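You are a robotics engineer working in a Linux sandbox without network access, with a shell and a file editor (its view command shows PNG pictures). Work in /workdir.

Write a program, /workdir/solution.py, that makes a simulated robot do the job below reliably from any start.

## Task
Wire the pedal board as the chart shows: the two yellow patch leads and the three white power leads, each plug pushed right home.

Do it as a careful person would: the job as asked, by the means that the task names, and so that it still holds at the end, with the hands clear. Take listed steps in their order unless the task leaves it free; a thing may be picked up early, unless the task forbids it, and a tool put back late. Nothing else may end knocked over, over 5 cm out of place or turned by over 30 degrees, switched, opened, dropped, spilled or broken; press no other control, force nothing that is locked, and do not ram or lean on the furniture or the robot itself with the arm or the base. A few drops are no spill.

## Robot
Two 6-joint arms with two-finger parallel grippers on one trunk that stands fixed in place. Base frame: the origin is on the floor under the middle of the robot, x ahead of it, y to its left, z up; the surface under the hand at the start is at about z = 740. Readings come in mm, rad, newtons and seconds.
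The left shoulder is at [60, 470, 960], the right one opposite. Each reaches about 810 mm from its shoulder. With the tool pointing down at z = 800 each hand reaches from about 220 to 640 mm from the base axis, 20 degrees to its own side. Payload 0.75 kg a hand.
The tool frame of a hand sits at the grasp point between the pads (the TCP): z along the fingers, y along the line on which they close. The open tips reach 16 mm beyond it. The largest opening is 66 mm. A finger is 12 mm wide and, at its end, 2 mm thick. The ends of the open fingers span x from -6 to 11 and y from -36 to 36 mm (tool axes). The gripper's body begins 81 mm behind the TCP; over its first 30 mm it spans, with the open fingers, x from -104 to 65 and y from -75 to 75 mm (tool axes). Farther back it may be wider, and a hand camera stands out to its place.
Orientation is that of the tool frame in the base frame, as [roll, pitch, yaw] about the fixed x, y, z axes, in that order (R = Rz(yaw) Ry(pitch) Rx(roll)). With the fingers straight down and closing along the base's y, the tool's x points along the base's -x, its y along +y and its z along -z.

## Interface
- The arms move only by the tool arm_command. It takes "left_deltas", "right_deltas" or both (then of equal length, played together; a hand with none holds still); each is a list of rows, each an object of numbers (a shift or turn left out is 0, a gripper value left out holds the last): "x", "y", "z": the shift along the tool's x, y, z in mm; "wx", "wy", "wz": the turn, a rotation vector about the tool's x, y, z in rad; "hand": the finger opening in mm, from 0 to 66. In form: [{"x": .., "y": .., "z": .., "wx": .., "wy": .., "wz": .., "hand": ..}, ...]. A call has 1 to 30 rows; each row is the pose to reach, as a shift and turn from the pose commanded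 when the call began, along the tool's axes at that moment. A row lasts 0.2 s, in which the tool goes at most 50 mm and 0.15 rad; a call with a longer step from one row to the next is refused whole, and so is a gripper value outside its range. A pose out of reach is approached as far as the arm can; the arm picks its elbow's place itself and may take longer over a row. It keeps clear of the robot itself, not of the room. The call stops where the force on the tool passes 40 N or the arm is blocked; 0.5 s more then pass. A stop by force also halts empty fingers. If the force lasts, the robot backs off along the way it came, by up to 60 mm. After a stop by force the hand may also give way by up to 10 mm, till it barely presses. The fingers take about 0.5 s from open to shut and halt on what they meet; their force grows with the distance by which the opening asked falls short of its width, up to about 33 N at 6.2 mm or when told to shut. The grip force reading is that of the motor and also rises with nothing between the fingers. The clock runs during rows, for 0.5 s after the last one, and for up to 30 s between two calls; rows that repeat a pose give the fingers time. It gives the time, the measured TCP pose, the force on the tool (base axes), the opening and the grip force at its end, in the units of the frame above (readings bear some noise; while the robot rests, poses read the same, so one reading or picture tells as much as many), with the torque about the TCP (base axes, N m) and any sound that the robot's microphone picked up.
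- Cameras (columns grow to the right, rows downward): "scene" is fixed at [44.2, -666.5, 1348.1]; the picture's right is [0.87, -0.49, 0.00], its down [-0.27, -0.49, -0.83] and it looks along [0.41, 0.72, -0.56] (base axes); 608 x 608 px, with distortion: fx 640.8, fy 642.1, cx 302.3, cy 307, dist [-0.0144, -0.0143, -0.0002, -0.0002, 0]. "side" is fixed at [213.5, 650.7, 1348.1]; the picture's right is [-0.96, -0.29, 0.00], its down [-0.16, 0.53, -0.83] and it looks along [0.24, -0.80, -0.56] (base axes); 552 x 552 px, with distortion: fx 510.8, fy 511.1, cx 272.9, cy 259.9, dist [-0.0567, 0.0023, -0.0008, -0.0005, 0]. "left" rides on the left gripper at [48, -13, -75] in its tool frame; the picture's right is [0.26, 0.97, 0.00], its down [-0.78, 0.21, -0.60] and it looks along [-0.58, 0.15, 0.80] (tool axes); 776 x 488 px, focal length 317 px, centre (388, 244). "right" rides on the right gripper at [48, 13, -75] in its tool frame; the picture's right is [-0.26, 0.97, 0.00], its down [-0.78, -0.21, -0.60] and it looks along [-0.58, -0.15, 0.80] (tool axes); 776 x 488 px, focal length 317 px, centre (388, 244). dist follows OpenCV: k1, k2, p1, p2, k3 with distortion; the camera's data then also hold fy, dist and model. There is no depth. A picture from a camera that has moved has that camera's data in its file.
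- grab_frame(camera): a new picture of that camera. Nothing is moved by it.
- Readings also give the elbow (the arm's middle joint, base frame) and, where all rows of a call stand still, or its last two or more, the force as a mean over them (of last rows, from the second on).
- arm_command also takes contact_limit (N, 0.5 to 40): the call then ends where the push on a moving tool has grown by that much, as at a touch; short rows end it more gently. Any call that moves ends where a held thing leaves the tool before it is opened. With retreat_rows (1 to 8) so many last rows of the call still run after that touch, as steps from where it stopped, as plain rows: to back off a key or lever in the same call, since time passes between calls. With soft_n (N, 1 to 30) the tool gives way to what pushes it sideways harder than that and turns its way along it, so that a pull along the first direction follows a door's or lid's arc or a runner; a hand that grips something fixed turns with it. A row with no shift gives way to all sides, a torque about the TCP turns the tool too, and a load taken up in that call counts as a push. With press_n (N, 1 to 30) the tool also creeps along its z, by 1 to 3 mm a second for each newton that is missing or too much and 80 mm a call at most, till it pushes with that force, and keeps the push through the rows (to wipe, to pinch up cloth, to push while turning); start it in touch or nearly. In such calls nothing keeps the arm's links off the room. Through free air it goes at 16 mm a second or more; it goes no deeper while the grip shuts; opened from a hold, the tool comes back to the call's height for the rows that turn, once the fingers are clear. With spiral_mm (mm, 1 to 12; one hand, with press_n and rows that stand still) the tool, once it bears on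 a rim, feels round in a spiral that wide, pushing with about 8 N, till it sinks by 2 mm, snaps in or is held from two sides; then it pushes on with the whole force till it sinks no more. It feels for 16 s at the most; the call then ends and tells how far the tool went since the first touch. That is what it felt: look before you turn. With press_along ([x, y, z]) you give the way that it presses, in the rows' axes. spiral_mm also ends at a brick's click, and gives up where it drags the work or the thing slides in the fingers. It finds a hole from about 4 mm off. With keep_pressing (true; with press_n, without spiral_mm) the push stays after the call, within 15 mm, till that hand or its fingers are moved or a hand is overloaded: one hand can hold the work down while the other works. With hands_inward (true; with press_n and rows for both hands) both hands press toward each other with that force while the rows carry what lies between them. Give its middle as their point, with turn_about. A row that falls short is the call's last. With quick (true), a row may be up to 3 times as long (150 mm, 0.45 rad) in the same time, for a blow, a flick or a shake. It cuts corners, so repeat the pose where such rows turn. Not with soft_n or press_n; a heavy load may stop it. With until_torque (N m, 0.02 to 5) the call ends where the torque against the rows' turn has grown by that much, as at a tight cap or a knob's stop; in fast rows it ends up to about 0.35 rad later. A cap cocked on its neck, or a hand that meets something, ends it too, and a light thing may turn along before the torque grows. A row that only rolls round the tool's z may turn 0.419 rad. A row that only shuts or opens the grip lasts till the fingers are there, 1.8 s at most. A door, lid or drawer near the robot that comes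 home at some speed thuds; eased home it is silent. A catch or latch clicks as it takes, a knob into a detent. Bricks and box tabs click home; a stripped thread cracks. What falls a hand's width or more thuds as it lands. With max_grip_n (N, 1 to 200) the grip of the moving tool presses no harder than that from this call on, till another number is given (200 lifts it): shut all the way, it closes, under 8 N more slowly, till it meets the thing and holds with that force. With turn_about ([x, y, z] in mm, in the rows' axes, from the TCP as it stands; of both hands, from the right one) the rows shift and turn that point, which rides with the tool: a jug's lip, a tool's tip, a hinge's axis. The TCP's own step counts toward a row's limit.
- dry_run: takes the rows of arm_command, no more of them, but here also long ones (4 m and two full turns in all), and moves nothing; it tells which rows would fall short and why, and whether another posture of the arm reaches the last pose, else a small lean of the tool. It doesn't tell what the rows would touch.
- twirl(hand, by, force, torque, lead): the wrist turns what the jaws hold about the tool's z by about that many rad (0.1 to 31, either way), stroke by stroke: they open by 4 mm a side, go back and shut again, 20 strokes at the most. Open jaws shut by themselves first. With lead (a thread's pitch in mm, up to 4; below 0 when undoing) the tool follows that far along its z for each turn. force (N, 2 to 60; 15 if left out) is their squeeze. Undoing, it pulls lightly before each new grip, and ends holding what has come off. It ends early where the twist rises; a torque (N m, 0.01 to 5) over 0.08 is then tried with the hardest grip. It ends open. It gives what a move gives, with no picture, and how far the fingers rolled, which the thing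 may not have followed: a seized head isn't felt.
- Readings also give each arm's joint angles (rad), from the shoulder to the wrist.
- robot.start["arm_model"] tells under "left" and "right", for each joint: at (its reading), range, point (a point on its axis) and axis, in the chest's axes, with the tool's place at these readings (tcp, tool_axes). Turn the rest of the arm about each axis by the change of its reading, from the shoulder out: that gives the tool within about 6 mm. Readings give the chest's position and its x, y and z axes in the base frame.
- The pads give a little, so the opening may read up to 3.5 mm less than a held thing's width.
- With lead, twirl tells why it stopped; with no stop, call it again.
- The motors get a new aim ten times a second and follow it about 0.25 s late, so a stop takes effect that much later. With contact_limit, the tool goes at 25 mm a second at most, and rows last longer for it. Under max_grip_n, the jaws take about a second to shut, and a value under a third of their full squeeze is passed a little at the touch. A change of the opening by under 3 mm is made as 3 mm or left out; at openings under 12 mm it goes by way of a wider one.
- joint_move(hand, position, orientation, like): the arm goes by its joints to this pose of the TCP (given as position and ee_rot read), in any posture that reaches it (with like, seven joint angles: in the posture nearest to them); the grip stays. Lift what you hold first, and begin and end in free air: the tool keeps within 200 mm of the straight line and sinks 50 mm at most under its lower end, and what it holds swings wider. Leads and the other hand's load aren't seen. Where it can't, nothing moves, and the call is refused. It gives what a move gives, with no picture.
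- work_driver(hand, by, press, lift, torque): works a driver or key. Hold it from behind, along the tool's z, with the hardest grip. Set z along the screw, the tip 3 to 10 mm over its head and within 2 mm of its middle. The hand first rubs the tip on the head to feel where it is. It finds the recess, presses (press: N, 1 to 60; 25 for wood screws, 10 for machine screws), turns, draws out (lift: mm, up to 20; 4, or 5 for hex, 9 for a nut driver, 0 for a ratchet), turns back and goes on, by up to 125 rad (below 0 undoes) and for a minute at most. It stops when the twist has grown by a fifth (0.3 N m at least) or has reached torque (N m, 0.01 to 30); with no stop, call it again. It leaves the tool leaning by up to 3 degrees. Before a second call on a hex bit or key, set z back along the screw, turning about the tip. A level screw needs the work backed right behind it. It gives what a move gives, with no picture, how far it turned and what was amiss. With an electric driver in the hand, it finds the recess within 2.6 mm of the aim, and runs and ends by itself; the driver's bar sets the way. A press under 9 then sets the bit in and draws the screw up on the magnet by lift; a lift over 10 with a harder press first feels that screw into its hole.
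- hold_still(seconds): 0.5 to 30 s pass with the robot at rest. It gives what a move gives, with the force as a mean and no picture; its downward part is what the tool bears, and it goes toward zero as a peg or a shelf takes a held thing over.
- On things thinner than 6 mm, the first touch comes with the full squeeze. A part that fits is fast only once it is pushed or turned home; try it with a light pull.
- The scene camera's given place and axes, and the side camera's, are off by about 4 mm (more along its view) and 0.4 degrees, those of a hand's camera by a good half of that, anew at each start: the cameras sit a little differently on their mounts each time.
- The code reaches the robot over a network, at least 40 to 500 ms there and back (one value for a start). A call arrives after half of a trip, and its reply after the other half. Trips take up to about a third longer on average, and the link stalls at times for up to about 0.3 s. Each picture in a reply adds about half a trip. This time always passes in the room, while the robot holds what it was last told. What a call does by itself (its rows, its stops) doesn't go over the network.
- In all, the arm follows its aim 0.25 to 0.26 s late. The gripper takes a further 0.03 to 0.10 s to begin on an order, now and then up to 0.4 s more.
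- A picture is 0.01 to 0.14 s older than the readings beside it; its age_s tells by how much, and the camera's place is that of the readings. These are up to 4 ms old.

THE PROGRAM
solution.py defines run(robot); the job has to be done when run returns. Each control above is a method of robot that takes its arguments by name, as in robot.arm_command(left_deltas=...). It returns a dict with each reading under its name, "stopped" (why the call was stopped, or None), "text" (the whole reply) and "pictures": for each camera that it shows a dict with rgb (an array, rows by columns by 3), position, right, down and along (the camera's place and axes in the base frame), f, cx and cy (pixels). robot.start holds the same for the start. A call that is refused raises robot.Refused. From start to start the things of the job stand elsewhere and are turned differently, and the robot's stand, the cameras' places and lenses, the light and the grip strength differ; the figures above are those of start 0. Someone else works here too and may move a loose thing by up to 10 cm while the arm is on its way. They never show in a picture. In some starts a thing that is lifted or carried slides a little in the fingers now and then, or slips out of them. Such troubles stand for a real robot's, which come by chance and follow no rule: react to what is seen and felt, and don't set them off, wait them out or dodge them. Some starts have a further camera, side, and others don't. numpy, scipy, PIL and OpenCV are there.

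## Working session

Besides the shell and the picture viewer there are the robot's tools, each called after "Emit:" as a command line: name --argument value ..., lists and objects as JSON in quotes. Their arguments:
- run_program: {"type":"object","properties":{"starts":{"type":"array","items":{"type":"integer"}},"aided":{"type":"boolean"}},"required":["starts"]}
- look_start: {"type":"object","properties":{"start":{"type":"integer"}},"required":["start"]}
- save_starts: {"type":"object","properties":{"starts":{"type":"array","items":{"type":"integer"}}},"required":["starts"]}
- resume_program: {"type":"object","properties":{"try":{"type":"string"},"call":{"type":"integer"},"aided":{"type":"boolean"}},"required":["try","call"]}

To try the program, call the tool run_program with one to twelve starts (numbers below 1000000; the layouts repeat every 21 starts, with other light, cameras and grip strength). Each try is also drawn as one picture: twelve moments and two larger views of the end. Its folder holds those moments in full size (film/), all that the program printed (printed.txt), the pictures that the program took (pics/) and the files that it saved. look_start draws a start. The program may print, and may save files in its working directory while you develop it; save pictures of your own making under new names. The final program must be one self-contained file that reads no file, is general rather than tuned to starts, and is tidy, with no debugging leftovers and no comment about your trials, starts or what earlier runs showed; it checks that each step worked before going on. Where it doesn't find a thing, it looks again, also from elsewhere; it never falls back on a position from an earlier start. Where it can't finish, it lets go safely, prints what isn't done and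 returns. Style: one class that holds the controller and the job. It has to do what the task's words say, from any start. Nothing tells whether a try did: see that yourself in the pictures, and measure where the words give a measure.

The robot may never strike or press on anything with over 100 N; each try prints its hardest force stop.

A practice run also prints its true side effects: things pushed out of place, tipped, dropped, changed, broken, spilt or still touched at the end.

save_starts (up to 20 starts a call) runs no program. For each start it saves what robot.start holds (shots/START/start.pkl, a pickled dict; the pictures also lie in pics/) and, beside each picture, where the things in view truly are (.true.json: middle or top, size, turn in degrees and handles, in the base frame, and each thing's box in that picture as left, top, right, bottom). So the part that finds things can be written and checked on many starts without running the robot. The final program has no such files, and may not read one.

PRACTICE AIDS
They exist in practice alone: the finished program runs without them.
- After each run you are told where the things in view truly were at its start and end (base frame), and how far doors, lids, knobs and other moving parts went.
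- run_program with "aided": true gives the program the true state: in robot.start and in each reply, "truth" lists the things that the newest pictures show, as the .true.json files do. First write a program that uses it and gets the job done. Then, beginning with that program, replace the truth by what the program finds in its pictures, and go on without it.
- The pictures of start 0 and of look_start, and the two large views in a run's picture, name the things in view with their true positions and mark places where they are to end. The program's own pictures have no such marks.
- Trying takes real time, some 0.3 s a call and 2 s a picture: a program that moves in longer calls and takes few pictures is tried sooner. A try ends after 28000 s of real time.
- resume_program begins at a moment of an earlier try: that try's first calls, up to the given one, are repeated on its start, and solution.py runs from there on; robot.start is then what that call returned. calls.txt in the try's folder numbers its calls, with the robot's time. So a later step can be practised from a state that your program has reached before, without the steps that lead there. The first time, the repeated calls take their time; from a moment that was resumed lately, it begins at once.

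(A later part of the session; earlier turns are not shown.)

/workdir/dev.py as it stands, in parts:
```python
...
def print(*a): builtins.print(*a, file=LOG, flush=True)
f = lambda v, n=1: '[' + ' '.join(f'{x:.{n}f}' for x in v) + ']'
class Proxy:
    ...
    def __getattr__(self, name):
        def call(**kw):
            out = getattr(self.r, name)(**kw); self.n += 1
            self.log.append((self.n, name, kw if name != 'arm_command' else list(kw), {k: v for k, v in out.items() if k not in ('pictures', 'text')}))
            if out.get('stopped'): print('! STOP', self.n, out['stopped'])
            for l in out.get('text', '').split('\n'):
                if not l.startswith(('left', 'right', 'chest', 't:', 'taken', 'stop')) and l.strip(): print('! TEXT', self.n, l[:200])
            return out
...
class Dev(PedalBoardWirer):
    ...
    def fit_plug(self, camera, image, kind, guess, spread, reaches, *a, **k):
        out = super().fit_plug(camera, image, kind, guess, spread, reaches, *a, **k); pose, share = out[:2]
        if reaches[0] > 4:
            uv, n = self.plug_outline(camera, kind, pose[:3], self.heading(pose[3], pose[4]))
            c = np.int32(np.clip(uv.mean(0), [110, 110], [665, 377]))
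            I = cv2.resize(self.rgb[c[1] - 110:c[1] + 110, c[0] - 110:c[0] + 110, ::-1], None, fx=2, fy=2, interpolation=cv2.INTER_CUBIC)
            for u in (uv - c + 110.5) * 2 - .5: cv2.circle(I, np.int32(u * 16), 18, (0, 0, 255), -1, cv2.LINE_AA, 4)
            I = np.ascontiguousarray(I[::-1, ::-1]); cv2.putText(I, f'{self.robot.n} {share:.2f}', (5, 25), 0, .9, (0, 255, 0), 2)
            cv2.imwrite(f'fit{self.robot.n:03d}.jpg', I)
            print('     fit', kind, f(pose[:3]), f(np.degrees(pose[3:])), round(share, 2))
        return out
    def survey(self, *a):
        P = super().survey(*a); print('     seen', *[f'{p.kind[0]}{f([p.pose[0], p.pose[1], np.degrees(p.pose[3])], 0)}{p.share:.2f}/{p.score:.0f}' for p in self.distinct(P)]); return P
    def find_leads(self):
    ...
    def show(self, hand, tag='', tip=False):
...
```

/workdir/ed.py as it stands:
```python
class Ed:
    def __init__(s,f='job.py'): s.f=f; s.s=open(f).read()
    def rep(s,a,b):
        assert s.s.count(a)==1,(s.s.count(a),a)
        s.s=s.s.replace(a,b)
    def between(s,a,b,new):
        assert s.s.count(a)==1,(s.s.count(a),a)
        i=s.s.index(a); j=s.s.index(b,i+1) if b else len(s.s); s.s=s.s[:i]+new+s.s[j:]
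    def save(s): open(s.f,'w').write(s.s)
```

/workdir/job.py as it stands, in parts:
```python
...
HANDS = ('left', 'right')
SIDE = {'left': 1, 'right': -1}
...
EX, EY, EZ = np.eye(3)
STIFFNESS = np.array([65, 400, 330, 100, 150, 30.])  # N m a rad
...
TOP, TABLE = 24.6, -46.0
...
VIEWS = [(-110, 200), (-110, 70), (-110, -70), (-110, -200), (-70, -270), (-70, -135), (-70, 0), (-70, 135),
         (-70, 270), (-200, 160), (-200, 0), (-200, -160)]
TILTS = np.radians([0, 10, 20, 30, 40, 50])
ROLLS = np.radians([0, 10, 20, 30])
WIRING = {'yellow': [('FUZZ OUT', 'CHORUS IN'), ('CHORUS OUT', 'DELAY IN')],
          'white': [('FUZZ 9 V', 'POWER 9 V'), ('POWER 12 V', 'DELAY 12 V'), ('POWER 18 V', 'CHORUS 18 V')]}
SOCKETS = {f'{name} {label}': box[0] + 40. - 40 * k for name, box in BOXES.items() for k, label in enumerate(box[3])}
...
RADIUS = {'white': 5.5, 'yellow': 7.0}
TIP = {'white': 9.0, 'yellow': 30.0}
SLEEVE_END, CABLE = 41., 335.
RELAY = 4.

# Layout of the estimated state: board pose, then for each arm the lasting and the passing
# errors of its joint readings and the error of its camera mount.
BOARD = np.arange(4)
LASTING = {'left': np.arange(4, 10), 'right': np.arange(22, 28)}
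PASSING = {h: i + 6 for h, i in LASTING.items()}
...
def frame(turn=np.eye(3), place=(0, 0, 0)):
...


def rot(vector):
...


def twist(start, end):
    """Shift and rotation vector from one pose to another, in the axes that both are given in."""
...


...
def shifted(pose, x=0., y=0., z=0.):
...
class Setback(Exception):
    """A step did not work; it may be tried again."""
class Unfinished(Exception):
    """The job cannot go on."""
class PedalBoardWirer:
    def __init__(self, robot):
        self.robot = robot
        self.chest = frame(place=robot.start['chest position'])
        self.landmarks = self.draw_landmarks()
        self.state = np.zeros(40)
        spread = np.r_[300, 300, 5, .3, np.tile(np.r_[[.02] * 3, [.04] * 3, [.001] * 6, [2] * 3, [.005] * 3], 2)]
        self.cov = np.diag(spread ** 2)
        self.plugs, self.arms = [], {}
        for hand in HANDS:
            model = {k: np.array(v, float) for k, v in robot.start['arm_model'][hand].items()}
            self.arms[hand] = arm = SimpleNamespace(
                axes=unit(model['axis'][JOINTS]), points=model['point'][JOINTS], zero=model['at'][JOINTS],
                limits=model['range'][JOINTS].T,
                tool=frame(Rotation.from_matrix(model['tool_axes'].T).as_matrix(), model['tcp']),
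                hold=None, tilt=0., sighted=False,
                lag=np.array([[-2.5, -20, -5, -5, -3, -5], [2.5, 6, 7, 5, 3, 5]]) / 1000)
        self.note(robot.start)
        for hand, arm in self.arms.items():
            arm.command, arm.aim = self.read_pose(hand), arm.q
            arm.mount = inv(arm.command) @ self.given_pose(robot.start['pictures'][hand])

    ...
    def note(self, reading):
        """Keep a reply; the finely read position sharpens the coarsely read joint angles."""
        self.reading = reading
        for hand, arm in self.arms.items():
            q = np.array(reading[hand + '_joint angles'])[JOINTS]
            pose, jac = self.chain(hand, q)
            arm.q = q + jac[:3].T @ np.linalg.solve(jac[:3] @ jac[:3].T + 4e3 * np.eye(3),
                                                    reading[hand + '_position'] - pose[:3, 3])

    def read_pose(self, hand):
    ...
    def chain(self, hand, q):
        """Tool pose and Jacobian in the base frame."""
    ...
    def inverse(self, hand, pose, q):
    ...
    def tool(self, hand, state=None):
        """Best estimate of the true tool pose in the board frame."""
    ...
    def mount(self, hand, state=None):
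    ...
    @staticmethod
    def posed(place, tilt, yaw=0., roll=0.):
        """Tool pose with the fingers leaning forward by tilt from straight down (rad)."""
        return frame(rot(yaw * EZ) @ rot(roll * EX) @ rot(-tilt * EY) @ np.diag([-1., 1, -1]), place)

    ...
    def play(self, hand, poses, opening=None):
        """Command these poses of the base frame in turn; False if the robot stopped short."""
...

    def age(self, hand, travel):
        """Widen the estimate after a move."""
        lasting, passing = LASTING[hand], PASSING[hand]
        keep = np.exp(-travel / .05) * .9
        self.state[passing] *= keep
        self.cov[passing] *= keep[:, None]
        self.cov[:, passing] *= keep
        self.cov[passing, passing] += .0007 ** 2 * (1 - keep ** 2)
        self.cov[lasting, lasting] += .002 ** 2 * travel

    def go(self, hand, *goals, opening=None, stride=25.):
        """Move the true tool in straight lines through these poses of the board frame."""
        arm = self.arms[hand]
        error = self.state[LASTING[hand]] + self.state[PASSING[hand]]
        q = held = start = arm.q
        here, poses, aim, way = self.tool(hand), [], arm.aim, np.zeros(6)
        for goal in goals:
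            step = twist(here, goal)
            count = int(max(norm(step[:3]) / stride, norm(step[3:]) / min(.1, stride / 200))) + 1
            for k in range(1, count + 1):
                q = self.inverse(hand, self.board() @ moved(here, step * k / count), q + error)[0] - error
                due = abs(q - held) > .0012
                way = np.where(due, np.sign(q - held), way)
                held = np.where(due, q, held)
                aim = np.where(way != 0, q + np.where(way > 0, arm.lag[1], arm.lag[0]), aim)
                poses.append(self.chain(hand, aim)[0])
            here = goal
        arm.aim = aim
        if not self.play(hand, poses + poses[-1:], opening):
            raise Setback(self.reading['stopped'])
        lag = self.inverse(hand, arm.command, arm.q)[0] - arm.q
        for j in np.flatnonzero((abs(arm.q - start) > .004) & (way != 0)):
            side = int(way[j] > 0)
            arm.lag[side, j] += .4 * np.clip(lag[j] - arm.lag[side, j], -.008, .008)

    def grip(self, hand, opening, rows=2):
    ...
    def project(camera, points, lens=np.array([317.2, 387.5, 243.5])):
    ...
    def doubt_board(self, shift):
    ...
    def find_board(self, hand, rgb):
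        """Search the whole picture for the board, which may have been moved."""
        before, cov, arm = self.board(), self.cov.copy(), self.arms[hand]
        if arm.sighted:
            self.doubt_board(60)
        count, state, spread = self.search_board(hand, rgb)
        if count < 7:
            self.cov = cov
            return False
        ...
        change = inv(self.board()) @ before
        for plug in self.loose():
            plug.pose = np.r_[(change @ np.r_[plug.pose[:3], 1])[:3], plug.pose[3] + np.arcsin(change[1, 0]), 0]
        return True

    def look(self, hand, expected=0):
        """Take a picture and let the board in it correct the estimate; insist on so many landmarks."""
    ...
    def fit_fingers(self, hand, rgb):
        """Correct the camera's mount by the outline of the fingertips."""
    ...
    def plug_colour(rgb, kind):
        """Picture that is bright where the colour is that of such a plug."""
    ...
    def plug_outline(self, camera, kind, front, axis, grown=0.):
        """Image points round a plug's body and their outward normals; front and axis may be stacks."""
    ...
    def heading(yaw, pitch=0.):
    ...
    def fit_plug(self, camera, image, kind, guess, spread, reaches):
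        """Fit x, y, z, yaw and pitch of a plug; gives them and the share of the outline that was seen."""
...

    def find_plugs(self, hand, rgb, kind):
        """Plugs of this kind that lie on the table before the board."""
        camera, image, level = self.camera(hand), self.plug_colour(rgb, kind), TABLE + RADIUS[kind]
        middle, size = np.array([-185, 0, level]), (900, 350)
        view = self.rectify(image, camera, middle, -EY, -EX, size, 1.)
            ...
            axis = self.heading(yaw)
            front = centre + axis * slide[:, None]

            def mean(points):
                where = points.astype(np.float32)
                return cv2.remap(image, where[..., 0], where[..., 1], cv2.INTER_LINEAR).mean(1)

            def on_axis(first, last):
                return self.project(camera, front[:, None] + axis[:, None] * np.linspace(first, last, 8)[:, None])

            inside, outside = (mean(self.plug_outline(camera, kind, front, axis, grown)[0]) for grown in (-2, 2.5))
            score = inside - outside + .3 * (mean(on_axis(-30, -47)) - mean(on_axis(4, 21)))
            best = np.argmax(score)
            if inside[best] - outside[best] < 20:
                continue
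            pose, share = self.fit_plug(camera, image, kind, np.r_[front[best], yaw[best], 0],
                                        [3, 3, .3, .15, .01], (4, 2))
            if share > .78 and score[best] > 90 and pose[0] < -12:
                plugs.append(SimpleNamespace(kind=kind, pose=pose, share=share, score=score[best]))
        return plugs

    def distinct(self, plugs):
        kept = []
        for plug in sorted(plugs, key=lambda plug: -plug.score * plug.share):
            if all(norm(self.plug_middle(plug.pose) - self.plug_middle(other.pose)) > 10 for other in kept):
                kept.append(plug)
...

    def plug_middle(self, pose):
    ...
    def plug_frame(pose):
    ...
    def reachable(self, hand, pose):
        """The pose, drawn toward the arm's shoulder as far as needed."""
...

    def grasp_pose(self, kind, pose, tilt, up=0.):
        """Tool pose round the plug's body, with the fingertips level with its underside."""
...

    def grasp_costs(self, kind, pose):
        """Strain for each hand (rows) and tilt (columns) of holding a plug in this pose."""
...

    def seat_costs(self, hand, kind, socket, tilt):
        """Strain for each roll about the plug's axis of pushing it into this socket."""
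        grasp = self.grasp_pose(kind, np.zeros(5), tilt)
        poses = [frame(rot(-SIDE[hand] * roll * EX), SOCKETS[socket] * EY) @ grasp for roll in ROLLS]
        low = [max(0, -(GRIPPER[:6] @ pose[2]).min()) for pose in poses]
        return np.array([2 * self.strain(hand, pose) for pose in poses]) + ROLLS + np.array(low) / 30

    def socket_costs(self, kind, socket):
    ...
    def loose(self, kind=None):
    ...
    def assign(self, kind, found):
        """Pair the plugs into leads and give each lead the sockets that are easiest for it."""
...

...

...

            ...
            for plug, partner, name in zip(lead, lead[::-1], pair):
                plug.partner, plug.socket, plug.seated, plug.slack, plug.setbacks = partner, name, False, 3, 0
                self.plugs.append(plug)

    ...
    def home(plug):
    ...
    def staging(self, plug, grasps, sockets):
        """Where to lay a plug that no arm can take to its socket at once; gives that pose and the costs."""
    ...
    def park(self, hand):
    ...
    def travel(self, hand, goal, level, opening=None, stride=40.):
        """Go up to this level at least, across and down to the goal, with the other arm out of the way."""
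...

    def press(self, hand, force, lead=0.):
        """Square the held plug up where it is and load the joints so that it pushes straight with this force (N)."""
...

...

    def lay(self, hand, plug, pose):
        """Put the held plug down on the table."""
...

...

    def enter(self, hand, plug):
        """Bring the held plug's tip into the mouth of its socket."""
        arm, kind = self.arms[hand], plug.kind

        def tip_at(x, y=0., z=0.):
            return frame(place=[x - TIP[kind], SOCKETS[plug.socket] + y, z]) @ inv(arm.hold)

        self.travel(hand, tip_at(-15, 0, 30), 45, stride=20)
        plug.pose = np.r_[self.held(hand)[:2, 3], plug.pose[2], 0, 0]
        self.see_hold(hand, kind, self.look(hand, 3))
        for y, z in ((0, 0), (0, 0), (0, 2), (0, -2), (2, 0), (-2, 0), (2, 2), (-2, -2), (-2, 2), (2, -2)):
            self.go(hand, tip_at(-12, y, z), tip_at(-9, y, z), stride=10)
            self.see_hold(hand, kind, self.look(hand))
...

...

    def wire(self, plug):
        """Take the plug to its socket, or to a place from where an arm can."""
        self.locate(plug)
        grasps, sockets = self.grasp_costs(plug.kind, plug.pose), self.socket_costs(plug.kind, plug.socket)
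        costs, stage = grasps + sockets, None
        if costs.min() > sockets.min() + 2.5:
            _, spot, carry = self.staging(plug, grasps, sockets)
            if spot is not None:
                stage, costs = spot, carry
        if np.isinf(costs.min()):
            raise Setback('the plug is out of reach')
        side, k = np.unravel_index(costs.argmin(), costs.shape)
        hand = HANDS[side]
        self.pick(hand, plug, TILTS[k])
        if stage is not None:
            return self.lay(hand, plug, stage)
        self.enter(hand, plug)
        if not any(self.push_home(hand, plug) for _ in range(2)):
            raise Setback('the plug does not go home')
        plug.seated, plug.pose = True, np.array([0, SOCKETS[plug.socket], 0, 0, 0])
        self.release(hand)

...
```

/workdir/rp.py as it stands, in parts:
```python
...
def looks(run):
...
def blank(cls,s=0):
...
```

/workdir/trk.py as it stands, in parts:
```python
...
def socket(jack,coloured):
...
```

```bash
cd /workdir; python3 - <<'E'
from ed import Ed
e=Ed()
e.rep("RELAY = 4.\n","RELAY = 4.\nFLUSH = .7\nPROBE = {'white': 13, 'yellow': 10}\n")
e.rep("        self.plugs, self.arms = [], {}\n","        self.plugs, self.arms, self.snapped = [], {}, False\n")
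e.rep("hold=None, tilt=0., sighted=False,","hold=None, tilt=0., roll=0., sighted=False,")
e.rep("        self.reading = reading\n","        self.reading = reading\n        self.snapped |= 'snap' in str(reading.get('heard'))\n")
e.rep('''    def age(self, hand, travel):''','''    def anchor(self, hand):
        """Command an absolute pose, so that the relative commands start from a known one."""
        arm = self.arms[hand]
        arm.command = self.posed(self.read_pose(hand)[:3, 3] + 15 * EZ, 0)
        self.note(self.robot.joint_move(hand=hand, position=list(map(float, arm.command[:3, 3])),
                                        orientation=[np.pi, 0, np.pi], like=list(self.reading[hand + '_joint angles'])))
        arm.aim = self.inverse(hand, arm.command, arm.q)[0]

    def age(self, hand, travel):''')
e.rep("        for plug in self.loose():\n            plug.pose = np.r_[(change","        for plug in self.loose():\n            plug.pose = np.r_[(change")
e.between("    def find_plugs(self, hand, rgb, kind):","        middle, size = np.array([-185",'''    def find_plugs(self, camera, image, kind):
        """Plugs of this kind that lie on the table before the board."""
        def mean(points):
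            where = points.astype(np.float32)
            return cv2.remap(image, where[..., 0], where[..., 1], cv2.INTER_LINEAR, borderValue=np.nan).mean(1)

        def on_axis(front, axis, first, last):
            return mean(self.project(camera, front[:, None] + axis[:, None] * np.linspace(first, last, 8)[:, None]))

        level = TABLE + RADIUS[kind]
''')
e.between("            front = centre + axis * slide[:, None]\n","    def distinct(",'''            front = centre + axis * slide[:, None]
            inside, outside = (mean(self.plug_outline(camera, kind, front, axis, grown)[0]) for grown in (-2, 2.5))
            score = np.nan_to_num(inside - outside + .3 * (on_axis(front, axis, -30, -42) - on_axis(front, axis, 3, 15)))
            best = np.argmax(score)
            if score[best] < 60:
                continue
            pose, share = self.fit_plug(camera, image, kind, np.r_[front[best], yaw[best], 0],
                                        [3, 3, .3, .15, .01], (4, 2))
            body, sleeve, pin = (on_axis(pose[None, :3], self.heading(pose[None, 3]), *part)[0]
                                 for part in ((-22, -5), (-33, -40), (6, 13)))
            if share > .6 and sleeve > max(.55 * body, pin) and pose[0] < -8:
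                plugs.append(SimpleNamespace(kind=kind, pose=pose, share=share, score=score[best]))
        return plugs

    def see_seated(self, camera, image, plug):
        """Measure how far a plug stands out of its socket, if it is in plain view."""
        for out in np.arange(0, TIP[plug.kind], 7):
            pose, share = self.fit_plug(camera, image, plug.kind, self.home(plug) - [out, 0, 0, 0, 0],
                                        [3, .5, .3, .02, .02], (6, 4, 2))
            if share > .9:
                plug.gap = FLUSH - pose[0]
                return

''')
e.between("    def grasp_pose(self, kind, pose, tilt, up=0.):","    def grasp_costs(",'''    def grasp_pose(self, kind, pose, tilt, up=0., roll=0.):
        """Tool pose round the plug's body, with the fingertips level with its underside."""
        back = max(14, 14 + 16 * np.sin(tilt) - 8.3 * np.cos(tilt))
        rise = 16 * np.cos(tilt) + 8.3 * np.sin(tilt) - RADIUS[kind] - back * np.sin(pose[4]) + up
        return frame(rot(pose[3] * EZ) @ rot(roll * EX), pose[:3]) @ self.posed([-back, 0, rise], tilt)

''')
e.rep('''        grasp = self.grasp_pose(kind, np.zeros(5), tilt)
        poses = [frame(rot(-SIDE[hand] * roll * EX), SOCKETS[socket] * EY) @ grasp for roll in ROLLS]
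''','''        seat = np.array([0, SOCKETS[socket], 0, 0, 0])
        poses = [self.grasp_pose(kind, seat, tilt, 0, -SIDE[hand] * roll) for roll in ROLLS]
''')
e.rep('''    def posed(place, tilt, yaw=0., roll=0.):''','''    def posed(place, tilt):''')
e.rep("frame(rot(yaw * EZ) @ rot(roll * EX) @ rot(-tilt * EY) @ np.diag([-1., 1, -1]), place)","frame(rot(-tilt * EY) @ np.diag([-1., 1, -1]), place)")
e.rep("plug.partner, plug.socket, plug.seated, plug.slack, plug.setbacks = partner, name, False, 3, 0","plug.partner, plug.socket, plug.seated, plug.gap = partner, name, False, None\n                plug.slack, plug.setbacks = STILL, 0")
e.rep("RELAY = 4.\n","RELAY = 4.\nSTILL = 3.\n")
e.between("    def press(self, hand, force, lead=0.):",None,'''    def press(self, hand, kind, force, lead=0.):
        """Square the held plug up where it is and load the joints so that it pushes with this force (N).

        The first joint is weak; past its limit the socket's wall takes a sideways share instead."""
        arm, plug, board = self.arms[hand], self.held(hand), self.board()
        error = self.state[LASTING[hand]] + self.state[PASSING[hand]]
        mouth = plug[:3, 3] - plug[:3, 0] * plug[0, 3]
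        goal = board @ frame(rot(arm.roll * EX), np.r_[plug[0, 3] + lead, mouth[1:]]) @ inv(arm.hold)
        q = self.inverse(hand, goal, arm.q + error)[0] - error
        jac, lever = self.chain(hand, q)[1], goal[:3, :3] @ (arm.hold[:3] @ [(TIP[kind] - plug[0, 3]) / 2, 0, 0, 1])
        ahead, aside = (jac.T @ np.r_[way, np.cross(lever, way)] / 1000 / STIFFNESS for way in board[:3, :2].T)
        limit = min(.12, 78 / norm(jac[:3, 0]))
        load = force * ahead - aside * (force * ahead[0] - np.clip(force * ahead[0], -limit, limit)) / aside[0]
        way = np.linalg.solve(jac, np.r_[board[:3, 0], 0, 0, 0])
        lag = np.r_[np.where(way > 0, arm.lag[1], arm.lag[0])[:3], arm.lag.mean(0)[3:]]
        aim, arm.aim = arm.aim, q + lag + load
        return self.play(hand, [self.chain(hand, aim + (arm.aim - aim) * t)[0] for t in (.5, 1, 1)])

    # ---------------------------------------------------------------- finding the work

    def prepare(self):
        """Calibrate both cameras on the fingers and on the board."""
        for hand in HANDS:
            rgb = self.robot.start['pictures'][hand]['rgb']
            self.fit_fingers(hand, rgb)
            self.find_board(hand, rgb)
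        for hand in HANDS:
            self.anchor(hand)
            for x, y in ((380, 130), (340, 230), (330, 60), (420, 200)):
                if not self.arms[hand].sighted:
                    self.travel(hand, inv(self.board()) @ self.posed([x, y * SIDE[hand], 990], 0), 150)
                    self.find_board(hand, self.look(hand))
            if not self.arms[hand].sighted:
                raise Unfinished('the pedal board was not found')

    def survey(self, x, y, kinds):
        """Look down on this place of the table; measures the seated plugs and gives the loose ones of these kinds."""
        hand = HANDS[int((self.board() @ [x, y, 0, 1])[1] < 0)]
        self.travel(hand, self.reachable(hand, self.posed([x, y, 140], 0)), 100, 66)
        rgb = self.look(hand, 6)
        camera, images = self.camera(hand), {kind: self.plug_colour(rgb, kind) for kind in WIRING}
        for plug in self.plugs:
            if plug.seated and abs(plug.pose[1] - camera[1, 3]) < 130:
                self.see_seated(camera, images[plug.kind], plug)
        return [plug for kind in kinds for plug in self.find_plugs(camera, images[kind], kind)]

    def find_leads(self):
        found = []
        for k, (x, y) in enumerate(VIEWS):
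            found = self.distinct(found + self.survey(x, y, WIRING))
            clear = {kind: [plug for plug in found if plug.kind == kind and plug.share > .82 - .01 * k] for kind in WIRING}
            if k >= 3 and all(len(clear[kind]) >= 2 * len(WIRING[kind]) for kind in WIRING):
                break
        else:
            raise Unfinished('not all plugs were found')
        for kind in WIRING:
            self.assign(kind, clear[kind][:8])

    def locate(self, kind):
        """Find the loose plugs of this kind that may have moved, and tell which is which."""
        known, found, views = self.loose(kind), [], list(VIEWS)

        def cost(old, new):
            if new is None:
                return 12
            turn = norm(self.heading(old.pose[3]) - self.heading(new.pose[3]))
            way = norm(old.pose[:2] - new.pose[:2]) + 20 * turn
            return np.log1p((way / old.slack) ** 2) + 25 * max(0, .85 - new.share)

        doubtful, matched = [plug for plug in known if plug.slack > STILL], known
        for k in range(8):
            if not doubtful:
                break
            x, y = self.plug_middle(doubtful[0].pose)[:2]
            view = (min(x - 40, -100), y) if k == 0 else min(views, key=lambda v: abs(v[1] - y) + abs(v[0] - x + 40) / 2)
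            views = [other for other in views if other != view]
            found = self.distinct(found + self.survey(*view, [kind]))
            options = found + [None] * len(known)
            matched = [options[i] for i in linear_sum_assignment([[cost(a, b) for b in options] for a in known])[1]]
            stirred = [new or old for old, new in zip(known, matched)
                       if old.slack > STILL or new and norm(new.pose[:2] - old.pose[:2]) > 15]
            doubtful = [old for old, new in zip(known, matched) if (new is None or new.share < .8 and k < 2)
                        and any(norm(old.pose[:2] - other.pose[:2]) < 150 + old.slack for other in stirred)]
        for old, new in zip(known, matched):
            if new is not None:
                old.pose, old.slack = new.pose, STILL

    def inspect(self):
        """Measure afresh how every seated plug sits."""
        seated = [plug for plug in self.plugs if plug.seated]
        for plug in seated:
            plug.gap = None
        for x, aside in ((-110, 20), (-150, -20), (-150, 60), (-80, -50)):
            for plug in sorted(seated, key=lambda plug: plug.pose[1]):
                if plug.gap is None:
                    self.survey(x, plug.pose[1] + aside, [])

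    # ---------------------------------------------------------------- handling a plug

    def held(self, hand):
        return self.tool(hand) @ self.arms[hand].hold

    def check_grip(self, hand, kind):
        if abs(self.reading[hand + '_grip_width'] - (2 * RADIUS[kind] - 1.7)) > 1.2:
            raise Setback('the fingers do not hold the plug alone')

    def see_hold(self, hand, kind, rgb):
        """Measure how the plug sits between the fingers."""
        arm = self.arms[hand]
        self.check_grip(hand, kind)
        upright = self.posed([0, 0, 0], arm.tilt)
        plug = upright @ arm.hold
        guess = np.array([plug[0, 3], 0, plug[2, 3], 0, np.arcsin(plug[2, 0])])
        pose, share = self.fit_plug(upright @ self.mount(hand), self.plug_colour(rgb, kind), kind, guess,
                                    [3, .3, 3, .006, .1], (12, 8, 4, 2))
        if share < .5:
            raise Setback('the plug sits badly in the fingers')
        arm.hold = inv(upright) @ self.plug_frame(pose)

    def pick(self, hand, plug, tilt, roll=0.):
        """Close the fingers round a plug that lies on the table or sits in its socket."""
        kind, arm, level = plug.kind, self.arms[hand], TABLE + RADIUS[plug.kind]
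        arm.tilt, arm.roll = tilt, roll
        self.travel(hand, self.grasp_pose(kind, plug.pose, tilt, 55, roll), 70, 2 * RADIUS[kind] + 8)
        for up in (20, 6):
            rgb = self.look(hand)
            pose, share = self.fit_plug(self.camera(hand), self.plug_colour(rgb, kind), kind, plug.pose,
                                        [3, 3, 1.5, .1, .05], (12, 12, 6, 3, 2))
            if share < .55:
                raise Setback('the plug is not where it was')
            plug.pose = pose if self.plug_middle(pose)[2] > level + 2.5 else np.r_[pose[:2], level, pose[3], 0]
            self.go(hand, self.grasp_pose(kind, plug.pose, tilt, up, roll), stride=12)
        goal = self.grasp_pose(kind, plug.pose, tilt, -.5, roll)
        for _ in range(3):
            self.go(hand, goal, stride=10, insist=True)
            miss = (inv(self.plug_frame(plug.pose)) @ (self.tool(hand) - goal))[:3, 3]
            if (abs(miss) < [2.5, 2, 1.5]).all():
                break
        self.grip(hand, 0, 3)
        self.check_grip(hand, kind)
        arm.hold = inv(self.grasp_pose(kind, np.zeros(5), tilt))

    def lay(self, hand, plug, pose):
        """Put the held plug down on the table."""
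        arm = self.arms[hand]
        goal, arm.roll = self.grasp_pose(plug.kind, pose, arm.tilt, 1.5), 0.
        level = min(45, goal[2, 3] + norm(goal[:2, 3] - self.tool(hand)[:2, 3]))
        self.travel(hand, shifted(goal, z=10), level, stride=20)
        self.go(hand, goal, stride=6)
        plug.pose = pose
        self.release(hand)

    def release(self, hand):
        arm = self.arms[hand]
        arm.hold = None
        self.grip(hand, min(66, max(20, self.reading[hand + '_grip_width'] + 9)))
        here = self.tool(hand)
        self.go(hand, shifted(here, *rot(arm.roll * EX)[:, 2] * max(0, 60 - here[2, 3])), stride=20)

    def push(self, hand, plug, force):
        """Push along the plug, harder whenever it stops, until it snaps home; False if it does not enter."""
        kind, stalls, self.snapped = plug.kind, 0, False
        gap = -self.held(hand)[0, 3]
        for _ in range(24):
            before, entered = gap, gap < TIP[kind] - 3
            moving = self.press(hand, kind, force, entered * (3.5 if gap > 14 else 1.5))
            gap = -self.held(hand)[0, 3]
            if self.snapped:
                self.press(hand, kind, min(force, 18), 1.)
            stuck = before - gap < .4
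            stalls += stuck and force >= (18 if gap < 0 else 25)
            if self.snapped or not moving or gap < -4 or stalls > 2 or force >= PROBE[kind] and gap > TIP[kind] - 3:
                break
            if before - gap < 2 or force < 10:
                force = min(force + 3, 25)
        self.press(hand, kind, 0)
        return gap < TIP[kind] - 3

    def enter(self, hand, plug):
        """Bring the held plug to its socket and push it in."""
        arm, kind = self.arms[hand], plug.kind
        arm.roll = -SIDE[hand] * ROLLS[self.seat_costs(hand, kind, plug.socket, arm.tilt).argmin()]

        def tip_at(x, y=0., z=0.):
            return frame(rot(arm.roll * EX), [x - TIP[kind], SOCKETS[plug.socket] + y, z]) @ inv(arm.hold)

        self.travel(hand, tip_at(-15, 0, 30), 45, stride=20)
        self.see_hold(hand, kind, self.look(hand, 3))
        plug.pose = np.r_[self.held(hand)[:2, 3], plug.pose[2], 0, 0]
        for y, z in ((0, 0), (0, 0), (0, 2), (0, -2), (2, 0), (-2, 0), (2, 2), (-2, -2), (-2, 2), (2, -2)):
            self.go(hand, tip_at(-12, y, z), tip_at(-9, y, z), stride=10)
            self.see_hold(hand, kind, self.look(hand))
            for x in (-5, -2, .5):
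                self.go(hand, tip_at(x, y, z), stride=5, insist=x < 0)
            if self.push(hand, plug, 4):
                return
            self.go(hand, shifted(self.tool(hand), x=-6), stride=5)
        raise Setback('the plug does not find its socket')

    def make_fast(self, hand, plug):
        """Push the held plug again until it is right home, and let go."""
        plug.seated, plug.pose = True, self.home(plug)
        for _ in range(3):
            self.doubt_board(1.5)
            self.see_hold(hand, plug.kind, self.look(hand))
            plug.gap = FLUSH - self.held(hand)[0, 3]
            if plug.gap < (2 if self.snapped else .5):
                break
            self.push(hand, plug, 13)
        self.release(hand)

    def wire(self, plug):
        """Take the plug to its socket, or to a place from where an arm can."""
        if plug.slack > STILL:
            raise Setback('the plug is not to be seen')
        grasps, sockets = self.grasp_costs(plug.kind, plug.pose), self.socket_costs(plug.kind, plug.socket)
        costs, stage = grasps + sockets, None
        if costs.min() > sockets.min() + RELAY:
            spot, carry = self.staging(plug, grasps, sockets)
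            if spot is not None:
                stage, costs = spot, carry
        if np.isinf(costs.min()):
            raise Setback('the plug is out of reach')
        side, k = np.unravel_index(costs.argmin(), costs.shape)
        hand = HANDS[side]
        plug.slack, plug.partner.slack = 30, 60
        self.pick(hand, plug, TILTS[k])
        if stage is not None:
            return self.lay(hand, plug, stage)
        self.enter(hand, plug)
        self.make_fast(hand, plug)

    def reseat(self, plug):
        """Take hold of a plug that stands out of its socket and push it home."""
        costs = self.socket_costs(plug.kind, plug.socket)
        side, k = np.unravel_index(costs.argmin(), costs.shape)
        hand, plug.pose = HANDS[side], self.home(plug) + [FLUSH - (plug.gap or 0), 0, 0, 0, 0]
        roll = -SIDE[hand] * ROLLS[self.seat_costs(hand, plug.kind, plug.socket, TILTS[k]).argmin()]
        try:
            self.pick(hand, plug, TILTS[k], roll)
        except Setback:
            if plug.gap is None:
                plug.seated, plug.slack, plug.pose = False, 80, np.r_[-60, plug.pose[1], TABLE, 0, 0]
            raise
        self.snapped = False
        self.make_fast(hand, plug)

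    def recover(self, plug):
        """After a setback, put down what is held and lift the hands."""
        for hand, arm in self.arms.items():
            if arm.hold is not None and self.reading[hand + '_grip_width'] > 5 and not plug.seated:
                clear = min(0, -TIP[plug.kind] - 25 - self.held(hand)[0, 3])
                self.go(hand, shifted(self.tool(hand), x=clear), stride=8)
                self.lay(hand, plug, np.array([-70, self.held(hand)[1, 3], TABLE + RADIUS[plug.kind], 0, 0]))
            elif self.tool(hand)[2, 3] < 55 or arm.hold is not None:
                self.release(hand)

    def undone(self):
        return [plug for plug in self.plugs if not plug.seated or plug.gap is None or plug.gap > 1.1]

    def run(self):
        self.prepare()
        self.find_leads()
        self.work()

    def work(self):
        for _ in range(30):
            for kind in WIRING:
                self.locate(kind)
            if not self.loose():
                self.inspect()
            if not self.undone():
                break
            plug = self.next_plug() if self.loose() else min(self.undone(), key=lambda plug: plug.setbacks)
            try:
                self.reseat(plug) if plug.seated else self.wire(plug)
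            except Setback as why:
                print(f'{plug.socket}: {why}')
                plug.setbacks += 1
                self.recover(plug)
        for hand in HANDS:
            self.park(hand)
''')
e.rep("def go(self, hand, *goals, opening=None, stride=25.):","def go(self, hand, *goals, opening=None, stride=25., insist=False):")
e.rep("        for j in np.flatnonzero((abs(arm.q - start) > .004) & (way != 0)):","        arm.way = way\n        for j in np.flatnonzero((insist | (abs(arm.q - start) > .004)) & (way != 0)):")
e.save()

d=Ed('dev.py')
d.rep("if not l.startswith(('left', 'right', 'chest', 't:', 'taken', 'stop')) and l.strip()","if not l.startswith(('left', 'right', 'chest', 't:', 'taken', 'stop', 'stops')) and 'stops so far' not in l and l.strip()")
d.rep("        if reaches[0] > 4:","        if reaches[0] > 8:")
d.rep("for p in self.distinct(P)]); return P","for p in self.distinct(P)], '| gaps', *[f'{p.kind[0]}{SOCKETS[p.socket]:.0f}:{p.gap:.1f}' for p in self.plugs if p.seated and p.gap is not None]); return P")
d.between("    def wire(self, plug):","    def lay(",'''    def wire(self, plug):
        self.cur = plug; print(f'WIRE {self.robot.n} {plug.socket} {SOCKETS[plug.socket]} real {time.time() - T0:.0f}')
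        try: return super().wire(plug)
        except Setback as e: print('! SETBACK', self.robot.n, e); raise
    def next_plug(self):
        self.save(str(self.robot.n)); print('  loose', *[f'{p.kind[0]}{f([p.pose[0], p.pose[1], np.degrees(p.pose[3])], 0)}>{SOCKETS[p.socket]:.0f}' + '?' * int(p.slack > STILL) for p in self.loose()])
        return super().next_plug()
    def inspect(self):
        self.save(str(self.robot.n)); super().inspect(); print('INSPECT', self.robot.n, *[f'{p.kind[0]}{SOCKETS[p.socket]:.0f}:{p.gap if p.gap is None else round(p.gap, 1)}' for p in self.plugs])
    def reseat(self, plug):
        self.cur = plug; print(f'RESEAT {self.robot.n} {plug.socket} {plug.gap}')
        try: return super().reseat(plug)
        except Setback as e: print('! SETBACK', self.robot.n, e); raise
    def go(self, hand, *goals, **k):
        arm = self.arms[hand]; q0 = arm.q; super().go(hand, *goals, **k)
        self.robot.log[-1][3]['go'] = dict(hand=hand, q0=q0, q=arm.q, command=arm.command, aim=self.inverse(hand, arm.command, arm.q)[0], way=arm.way, miss=twist(goals[-1], self.tool(hand)), lag=arm.lag.copy(), tool=self.tool(hand))
    def pick(self, hand, plug, tilt, *a):
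        print(f' PICK {self.robot.n} {hand} tilt {np.degrees(tilt):.0f} at', f([plug.pose[0], plug.pose[1], np.degrees(plug.pose[3])], 0))
        try: super().pick(hand, plug, tilt, *a)
        finally: self.show(hand, f'   picked {self.tool(hand)[2, 3] - self.grasp_pose(plug.kind, plug.pose, tilt)[2, 3]:.1f}')
''')
d.between("    def enter(self, hand, plug):","    def save(",'''    def enter(self, hand, plug):
        self.cur = plug; super().enter(hand, plug)
    def push(self, hand, plug, *a, **k):
        self.show(hand, '      at  ', True); n = self.robot.n
        ok = super().push(hand, plug, *a, **k); self.show(hand, f' PUSH {ok} snap {self.snapped} n {self.robot.n - n} max {self.peak_force} roll {np.degrees(self.arms[hand].roll):.0f} q {f(self.arms[hand].q, 2)}', True); self.peak_force = 0; return ok
    def make_fast(self, hand, plug):
        super().make_fast(hand, plug); print(f' HOME {self.robot.n} gap {plug.gap:.1f}')
    peak_force = 0
    def press(self, hand, kind, force, *a, **k):
        self.peak_force = max(self.peak_force, force)
        ok = super().press(hand, kind, force, *a, **k); self.show(hand, f'      F {force:2.0f}' + ' SNAP' * self.snapped, True); return ok
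''')
d.rep("and 'stops so far' not in l","and 'stops so far' not in l and l.strip() != 'heard: snap'")
d.save()
E
cat job.py dev.py > solution.py; python3 -c "import ast;ast.parse(open('/workdir/solution.py').read())"
cat > t4.py <<'E'
from rp import *
from job import *
import time
j=blank(PedalBoardWirer)
L=looks(19)
t=time.time();k=0
for n,l in L.items():
    if 'camera' not in l or l['tool'][2,3]<120 or n%3: continue
    I=rgb(l);P=[];k+=1
    for kind in WIRING: P+=j.find_plugs(l['camera'],j.plug_colour(I,kind),kind)
    print(n,*[f'{p.kind[0]}[{p.pose[0]:.0f} {p.pose[1]:.0f} {np.degrees(p.pose[3]):.0f}]{p.share:.2f}/{p.score:.0f}' for p in j.distinct(P)])
print((time.time()-t)/k)
E
python3 t4.py
```

```text
3 y[-69 97 3]1.00/179 w[-55 190 2]0.98/181 w[-57 53 351]0.95/183 y[-72 145 3]1.00/172 w[-56 238 2]0.95/176 w[-64 5 351]0.93/178 y[-99 371 266]0.61/78
12 w[-56 53 352]0.95/210 w[-63 5 352]0.98/191 y[-69 97 4]1.00/182 y[-52 -75 340]1.00/180 w[-55 190 2]0.95/188 y[-72 145 3]0.98/177 w[-56 238 3]0.95/178 y[-100 371 266]0.64/85 w[-98 381 270]0.64/70
15 y[-52 -76 341]1.00/194 y[-69 97 4]1.00/172 y[-68 -121 341]1.00/171 w[-57 53 353]0.91/180 w[-64 5 353]0.91/176 w[-92 -207 6]0.93/166 w[-86 -255 6]0.86/160
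93 w[-57 237 2]0.98/201 w[-63 5 352]0.95/199 w[-55 190 3]1.00/186 w[-57 53 352]0.98/184 y[-69 97 4]1.00/172 y[-72 145 3]1.00/171 w[-98 383 270]0.68/70
192 w[-55 190 2]0.93/192 w[-57 53 351]0.93/184 w[-56 238 2]0.95/177 w[-98 378 270]0.64/72
210 w[-55 190 2]0.95/195 w[-44 50 318]0.95/191 w[-56 238 2]0.98/183 w[-98 378 270]0.61/73
213 w[-44 50 319]0.82/185 w[-124 -30 230]0.89/162 w[-92 -207 6]0.93/154 w[-87 -254 6]0.80/133 w[-12 -393 173]0.73/99
216 w[-55 190 2]0.98/196 w[-44 50 319]0.93/189 w[-56 238 2]0.98/176 y[-100 371 265]0.61/81
231 w[-92 -208 7]0.98/190 w[-87 -255 7]0.91/184
267 w[-55 190 2]0.95/197 w[-57 238 2]0.98/179 y[-100 371 266]0.64/82
270 w[-92 -207 6]1.00/192 w[-114 -41 237]0.93/181 w[-87 -255 5]0.98/158 w[-56 238 3]0.93/161 w[-55 190 3]0.80/180
306 w[-55 190 2]1.00/194 w[-57 238 2]0.95/174
309 w[-114 -41 238]0.98/163 w[-55 190 3]0.84/147
318 w[-112 -37 252]0.82/177 w[-45 -207 326]0.80/163
324 w[-57 238 2]0.89/170 w[-55 190 2]0.84/178 w[-11 394 275]0.70/141
330 w[-57 238 2]0.91/162 w[-55 190 2]0.84/174 w[-11 394 275]0.68/143
336 w[-55 190 2]0.84/169 w[-56 238 2]0.84/165 w[-12 395 274]0.66/129
342 w[-55 190 2]0.86/169 w[-57 237 2]0.86/155 w[-11 393 276]0.61/120 y[-100 371 268]0.64/72
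363 w[-45 -207 326]1.00/182 w[-69 16 334]0.84/171 w[-73 -119 248]0.89/133
417 w[-75 -111 245]0.77/142 w[-45 -207 326]0.82/125 w[-94 -13 141]0.64/134
423 w[-45 -207 326]0.86/169
429 w[-45 -207 326]0.86/147 w[-76 -112 245]0.80/126 w[-13 -402 123]0.68/105
444 w[-45 -207 327]0.84/153 w[-98 -103 238]0.82/116
468
471 w[-64 240 70]0.91/169 w[-103 -17 310]0.91/145 w[-99 384 270]0.70/79
0.7639854240417481
```

Emit:
run_program --starts '[0,4,9,19]' --aided true

```text
start 0: the program ran to its end; ended at 468 s after 329 calls; force stops 0; side effects: none; picture: runs/020_start0/film.png
truly, at the start (base frame, mm): yellow patch lead middle [341.0, 82.0, 743.0]; yellow patch plug middle [450.0, 112.0, 747.0], turned 93.0 degrees; yellow patch plug middle [453.0, 64.0, 747.0], turned 93.0 degrees; yellow patch lead middle [357.0, -93.0, 743.0]; yellow patch plug middle [469.0, -107.0, 747.0], turned 70.0 degrees; yellow patch plug middle [453.0, -152.0, 747.0], turned 70.0 degrees; white power lead middle [346.0, 178.0, 742.0]; white power plug middle [456.0, 205.0, 745.0], turned 92.0 degrees; white power plug middle [457.0, 157.0, 745.0], turned 92.0 degrees; white power lead middle [342.0, 14.0, 742.0]; white power plug middle [455.0, 22.0, 745.0], turned 82.0 degrees; white power plug middle [448.0, -25.0, 745.0], turned 82.0 degrees; white power lead middle [311.0, -277.0, 742.0]; white power plug middle [418.0, -241.0, 745.0], turned 96.0 degrees; white power plug middle [423.0, -289.0, 745.0], turned 96.0 degrees; red-tipped pole piece middle [380.0, 355.0, 754.0], turned -90.0 degrees
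truly, at the end (base frame, mm): yellow patch lead middle [424.0, 33.0, 768.0]; yellow patch plug middle [525.0, 123.0, 786.0], turned 90.0 degrees; yellow patch plug middle [524.0, -57.0, 786.0], turned 89.0 degrees; yellow patch lead middle [414.0, -163.0, 768.0]; yellow patch plug middle [523.0, -137.0, 786.0], turned 89.0 degrees; yellow patch plug middle [522.0, -187.0, 786.0], turned 89.0 degrees; white power lead middle [408.0, 116.0, 764.0]; white power plug middle [515.0, 163.0, 786.0], turned 90.0 degrees; white power plug middle [514.0, 73.0, 786.0], turned 89.0 degrees; white power lead middle [407.0, -54.0, 762.0]; white power plug middle [514.0, -7.0, 786.0], turned 90.0 degrees; white power plug middle [513.0, -97.0, 786.0], turned 89.0 degrees; white power lead middle [427.0, -95.0, 771.0]; white power plug middle [514.0, 33.0, 786.0], turned 90.0 degrees; white power plug middle [512.0, -227.0, 786.0], turned 89.0 degrees; blue-tipped pole piece middle [380.0, 415.0, 754.0], turned -90.0 degrees
truly, parts that move: brown flat box left front ear turns from 90 (shut) to 0 (open) degrees: -0 at the start, -0 to -0 on the way, -0 at the end

start 4: the program ran to its end; ended at 32 s after 14 calls; force stops 0; side effects: none; picture: runs/020_start4/film.png
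truly, at the start (base frame, mm): yellow patch lead middle [260.0, 246.0, 743.0]; yellow patch plug middle [371.0, 269.0, 747.0], turned 89.0 degrees; yellow patch plug middle [371.0, 221.0, 747.0], turned 89.0 degrees; yellow patch lead middle [266.0, -27.0, 743.0]; yellow patch plug middle [349.0, 50.0, 747.0], turned 121.0 degrees; yellow patch plug middle [373.0, 9.0, 747.0], turned 121.0 degrees; white power lead middle [287.0, 416.0, 742.0]; white power plug middle [393.0, 376.0, 745.0], turned 57.0 degrees; white power plug middle [366.0, 336.0, 745.0], turned 57.0 degrees; white power lead middle [285.0, 169.0, 742.0]; white power plug middle [398.0, 182.0, 745.0], turned 84.0 degrees; white power plug middle [393.0, 134.0, 745.0], turned 84.0 degrees; white power lead middle [325.0, -109.0, 742.0]; white power plug middle [425.0, -55.0, 745.0], turned 106.0 degrees; white power plug middle [438.0, -101.0, 745.0], turned 106.0 degrees; pedal board middle [561.0, 140.0, 782.0], turned -96.0 degrees
truly, at the end (base frame, mm): yellow patch lead middle [260.0, 246.0, 743.0]; yellow patch plug middle [371.0, 269.0, 747.0], turned 89.0 degrees; yellow patch plug middle [371.0, 221.0, 747.0], turned 89.0 degrees; yellow patch lead middle [266.0, -27.0, 743.0]; yellow patch plug middle [349.0, 50.0, 747.0], turned 121.0 degrees; yellow patch plug middle [373.0, 9.0, 747.0], turned 121.0 degrees; white power lead middle [287.0, 416.0, 742.0]; white power plug middle [393.0, 376.0, 745.0], turned 57.0 degrees; white power plug middle [366.0, 336.0, 745.0], turned 57.0 degrees; white power lead middle [285.0, 169.0, 742.0]; white power plug middle [398.0, 182.0, 745.0], turned 84.0 degrees; white power plug middle [393.0, 134.0, 745.0], turned 84.0 degrees; white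 power lead middle [325.0, -109.0, 742.0]; white power plug middle [425.0, -55.0, 745.0], turned 106.0 degrees; white power plug middle [438.0, -101.0, 745.0], turned 106.0 degrees; white rewound pickup middle [490.0, -263.0, 749.0], turned -6.0 degrees
truly, parts that move: brown flat box left front ear turns from 90 (shut) to 0 (open) degrees: -0 at the start, -0 to -0 on the way, -0 at the end

start 9: the program ran to its end; ended at 410 s after 170 calls; force stops 1, the hardest at 46 N; side effects: pb lead3 a is still touched; picture: runs/020_start9/film.png
truly, at the start (base frame, mm): yellow patch lead middle [305.0, 224.0, 743.0]; yellow patch plug middle [418.0, 236.0, 747.0], turned 84.0 degrees; yellow patch plug middle [413.0, 188.0, 747.0], turned 84.0 degrees; yellow patch lead middle [273.0, -50.0, 744.0]; yellow patch plug middle [370.0, 9.0, 747.0], turned 112.0 degrees; yellow patch plug middle [385.0, -35.0, 747.0], turned 108.0 degrees; white power lead middle [331.0, 334.0, 742.0]; white power plug middle [435.0, 380.0, 745.0], turned 101.0 degrees; white power plug middle [444.0, 333.0, 745.0], turned 101.0 degrees; white power lead middle [328.0, 115.0, 742.0]; white power plug middle [440.0, 132.0, 745.0], turned 86.0 degrees; white power plug middle [436.0, 84.0, 745.0], turned 86.0 degrees; white power lead middle [285.0, -123.0, 742.0]; white power plug middle [394.0, -107.0, 745.0], turned 89.0 degrees; white power plug middle [396.0, -154.0, 745.0], turned 85.0 degrees; blue-tipped pole piece middle [366.0, 505.0, 754.0], turned -90.0 degrees
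truly, at the end (base frame, mm): yellow patch lead middle [305.0, 224.0, 743.0]; yellow patch plug middle [418.0, 236.0, 747.0], turned 84.0 degrees; yellow patch plug middle [413.0, 188.0, 747.0], turned 84.0 degrees; yellow patch lead middle [273.0, -50.0, 744.0]; yellow patch plug middle [370.0, 9.0, 747.0], turned 112.0 degrees; yellow patch plug middle [385.0, -35.0, 747.0], turned 108.0 degrees; white power lead middle [341.0, 256.0, 758.0]; white power plug middle [376.0, 315.0, 745.0], turned 109.0 degrees; white power plug middle [490.0, 269.0, 786.0], turned 89.0 degrees; white power lead middle [328.0, 115.0, 742.0]; white power plug middle [440.0, 132.0, 745.0], turned 86.0 degrees; white power plug middle [436.0, 84.0, 745.0], turned 86.0 degrees; white power lead middle [285.0, -123.0, 742.0]; white power plug middle [394.0, -107.0, 745.0], turned 89.0 degrees; white power plug middle [396.0, -154.0, 745.0], turned 85.0 degrees; blue-tipped pole piece middle [366.0, 505.0, 754.0], turned -90.0 degrees
truly, parts that move: brown flat box left front ear turns from 90 (shut) to 0 (open) degrees: -0 at the start, -0 to -0 on the way, -0 at the end

start 19: the program ran to its end; ended at 400 s after 280 calls; force stops 1, the hardest at 40 N; side effects: none; picture: runs/020_start19/film.png
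truly, at the start (base frame, mm): yellow patch lead middle [309.0, 155.0, 743.0]; yellow patch plug middle [422.0, 146.0, 747.0], turned 73.0 degrees; yellow patch plug middle [408.0, 100.0, 747.0], turned 73.0 degrees; yellow patch lead middle [353.0, -100.0, 743.0]; yellow patch plug middle [455.0, -50.0, 747.0], turned 104.0 degrees; yellow patch plug middle [466.0, -96.0, 747.0], turned 104.0 degrees; white power lead middle [323.0, 251.0, 742.0]; white power plug middle [435.0, 270.0, 745.0], turned 87.0 degrees; white power plug middle [432.0, 222.0, 745.0], turned 87.0 degrees; white power lead middle [371.0, 50.0, 742.0]; white power plug middle [483.0, 62.0, 745.0], turned 84.0 degrees; white power plug middle [478.0, 14.0, 745.0], turned 84.0 degrees; white power lead middle [330.0, -188.0, 742.0]; white power plug middle [436.0, -147.0, 745.0], turned 99.0 degrees; white power plug middle [443.0, -195.0, 745.0], turned 99.0 degrees; white rewound pickup middle [540.0, -363.0, 749.0], turned -6.0 degrees
truly, at the end (base frame, mm): yellow patch lead middle [422.0, 125.0, 768.0]; yellow patch plug middle [521.0, 217.0, 786.0], turned 91.0 degrees; yellow patch plug middle [522.0, 37.0, 786.0], turned 90.0 degrees; yellow patch lead middle [415.0, -68.0, 765.0]; yellow patch plug middle [523.0, -43.0, 786.0], turned 90.0 degrees; yellow patch plug middle [523.0, -93.0, 786.0], turned 90.0 degrees; white power lead middle [418.0, 221.0, 775.0]; white power plug middle [511.0, 257.0, 786.0], turned 90.0 degrees; white power plug middle [511.0, 167.0, 786.0], turned 90.0 degrees; white power lead middle [406.0, 38.0, 762.0]; white power plug middle [512.0, 87.0, 786.0], turned 90.0 degrees; white power plug middle [513.0, -3.0, 786.0], turned 90.0 degrees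; white power lead middle [419.0, 26.0, 766.0]; white power plug middle [542.0, 113.0, 818.0], turned 109.0 degrees; white power plug middle [432.0, -134.0, 746.0], turned 7.0 degrees; pedal board middle [581.0, 63.0, 782.0], turned -90.0 degrees
truly, parts that move: brown flat box left front ear turns from 90 (shut) to 0 (open) degrees: -0 at the start, -0 to -0 on the way, -0 at the end
```

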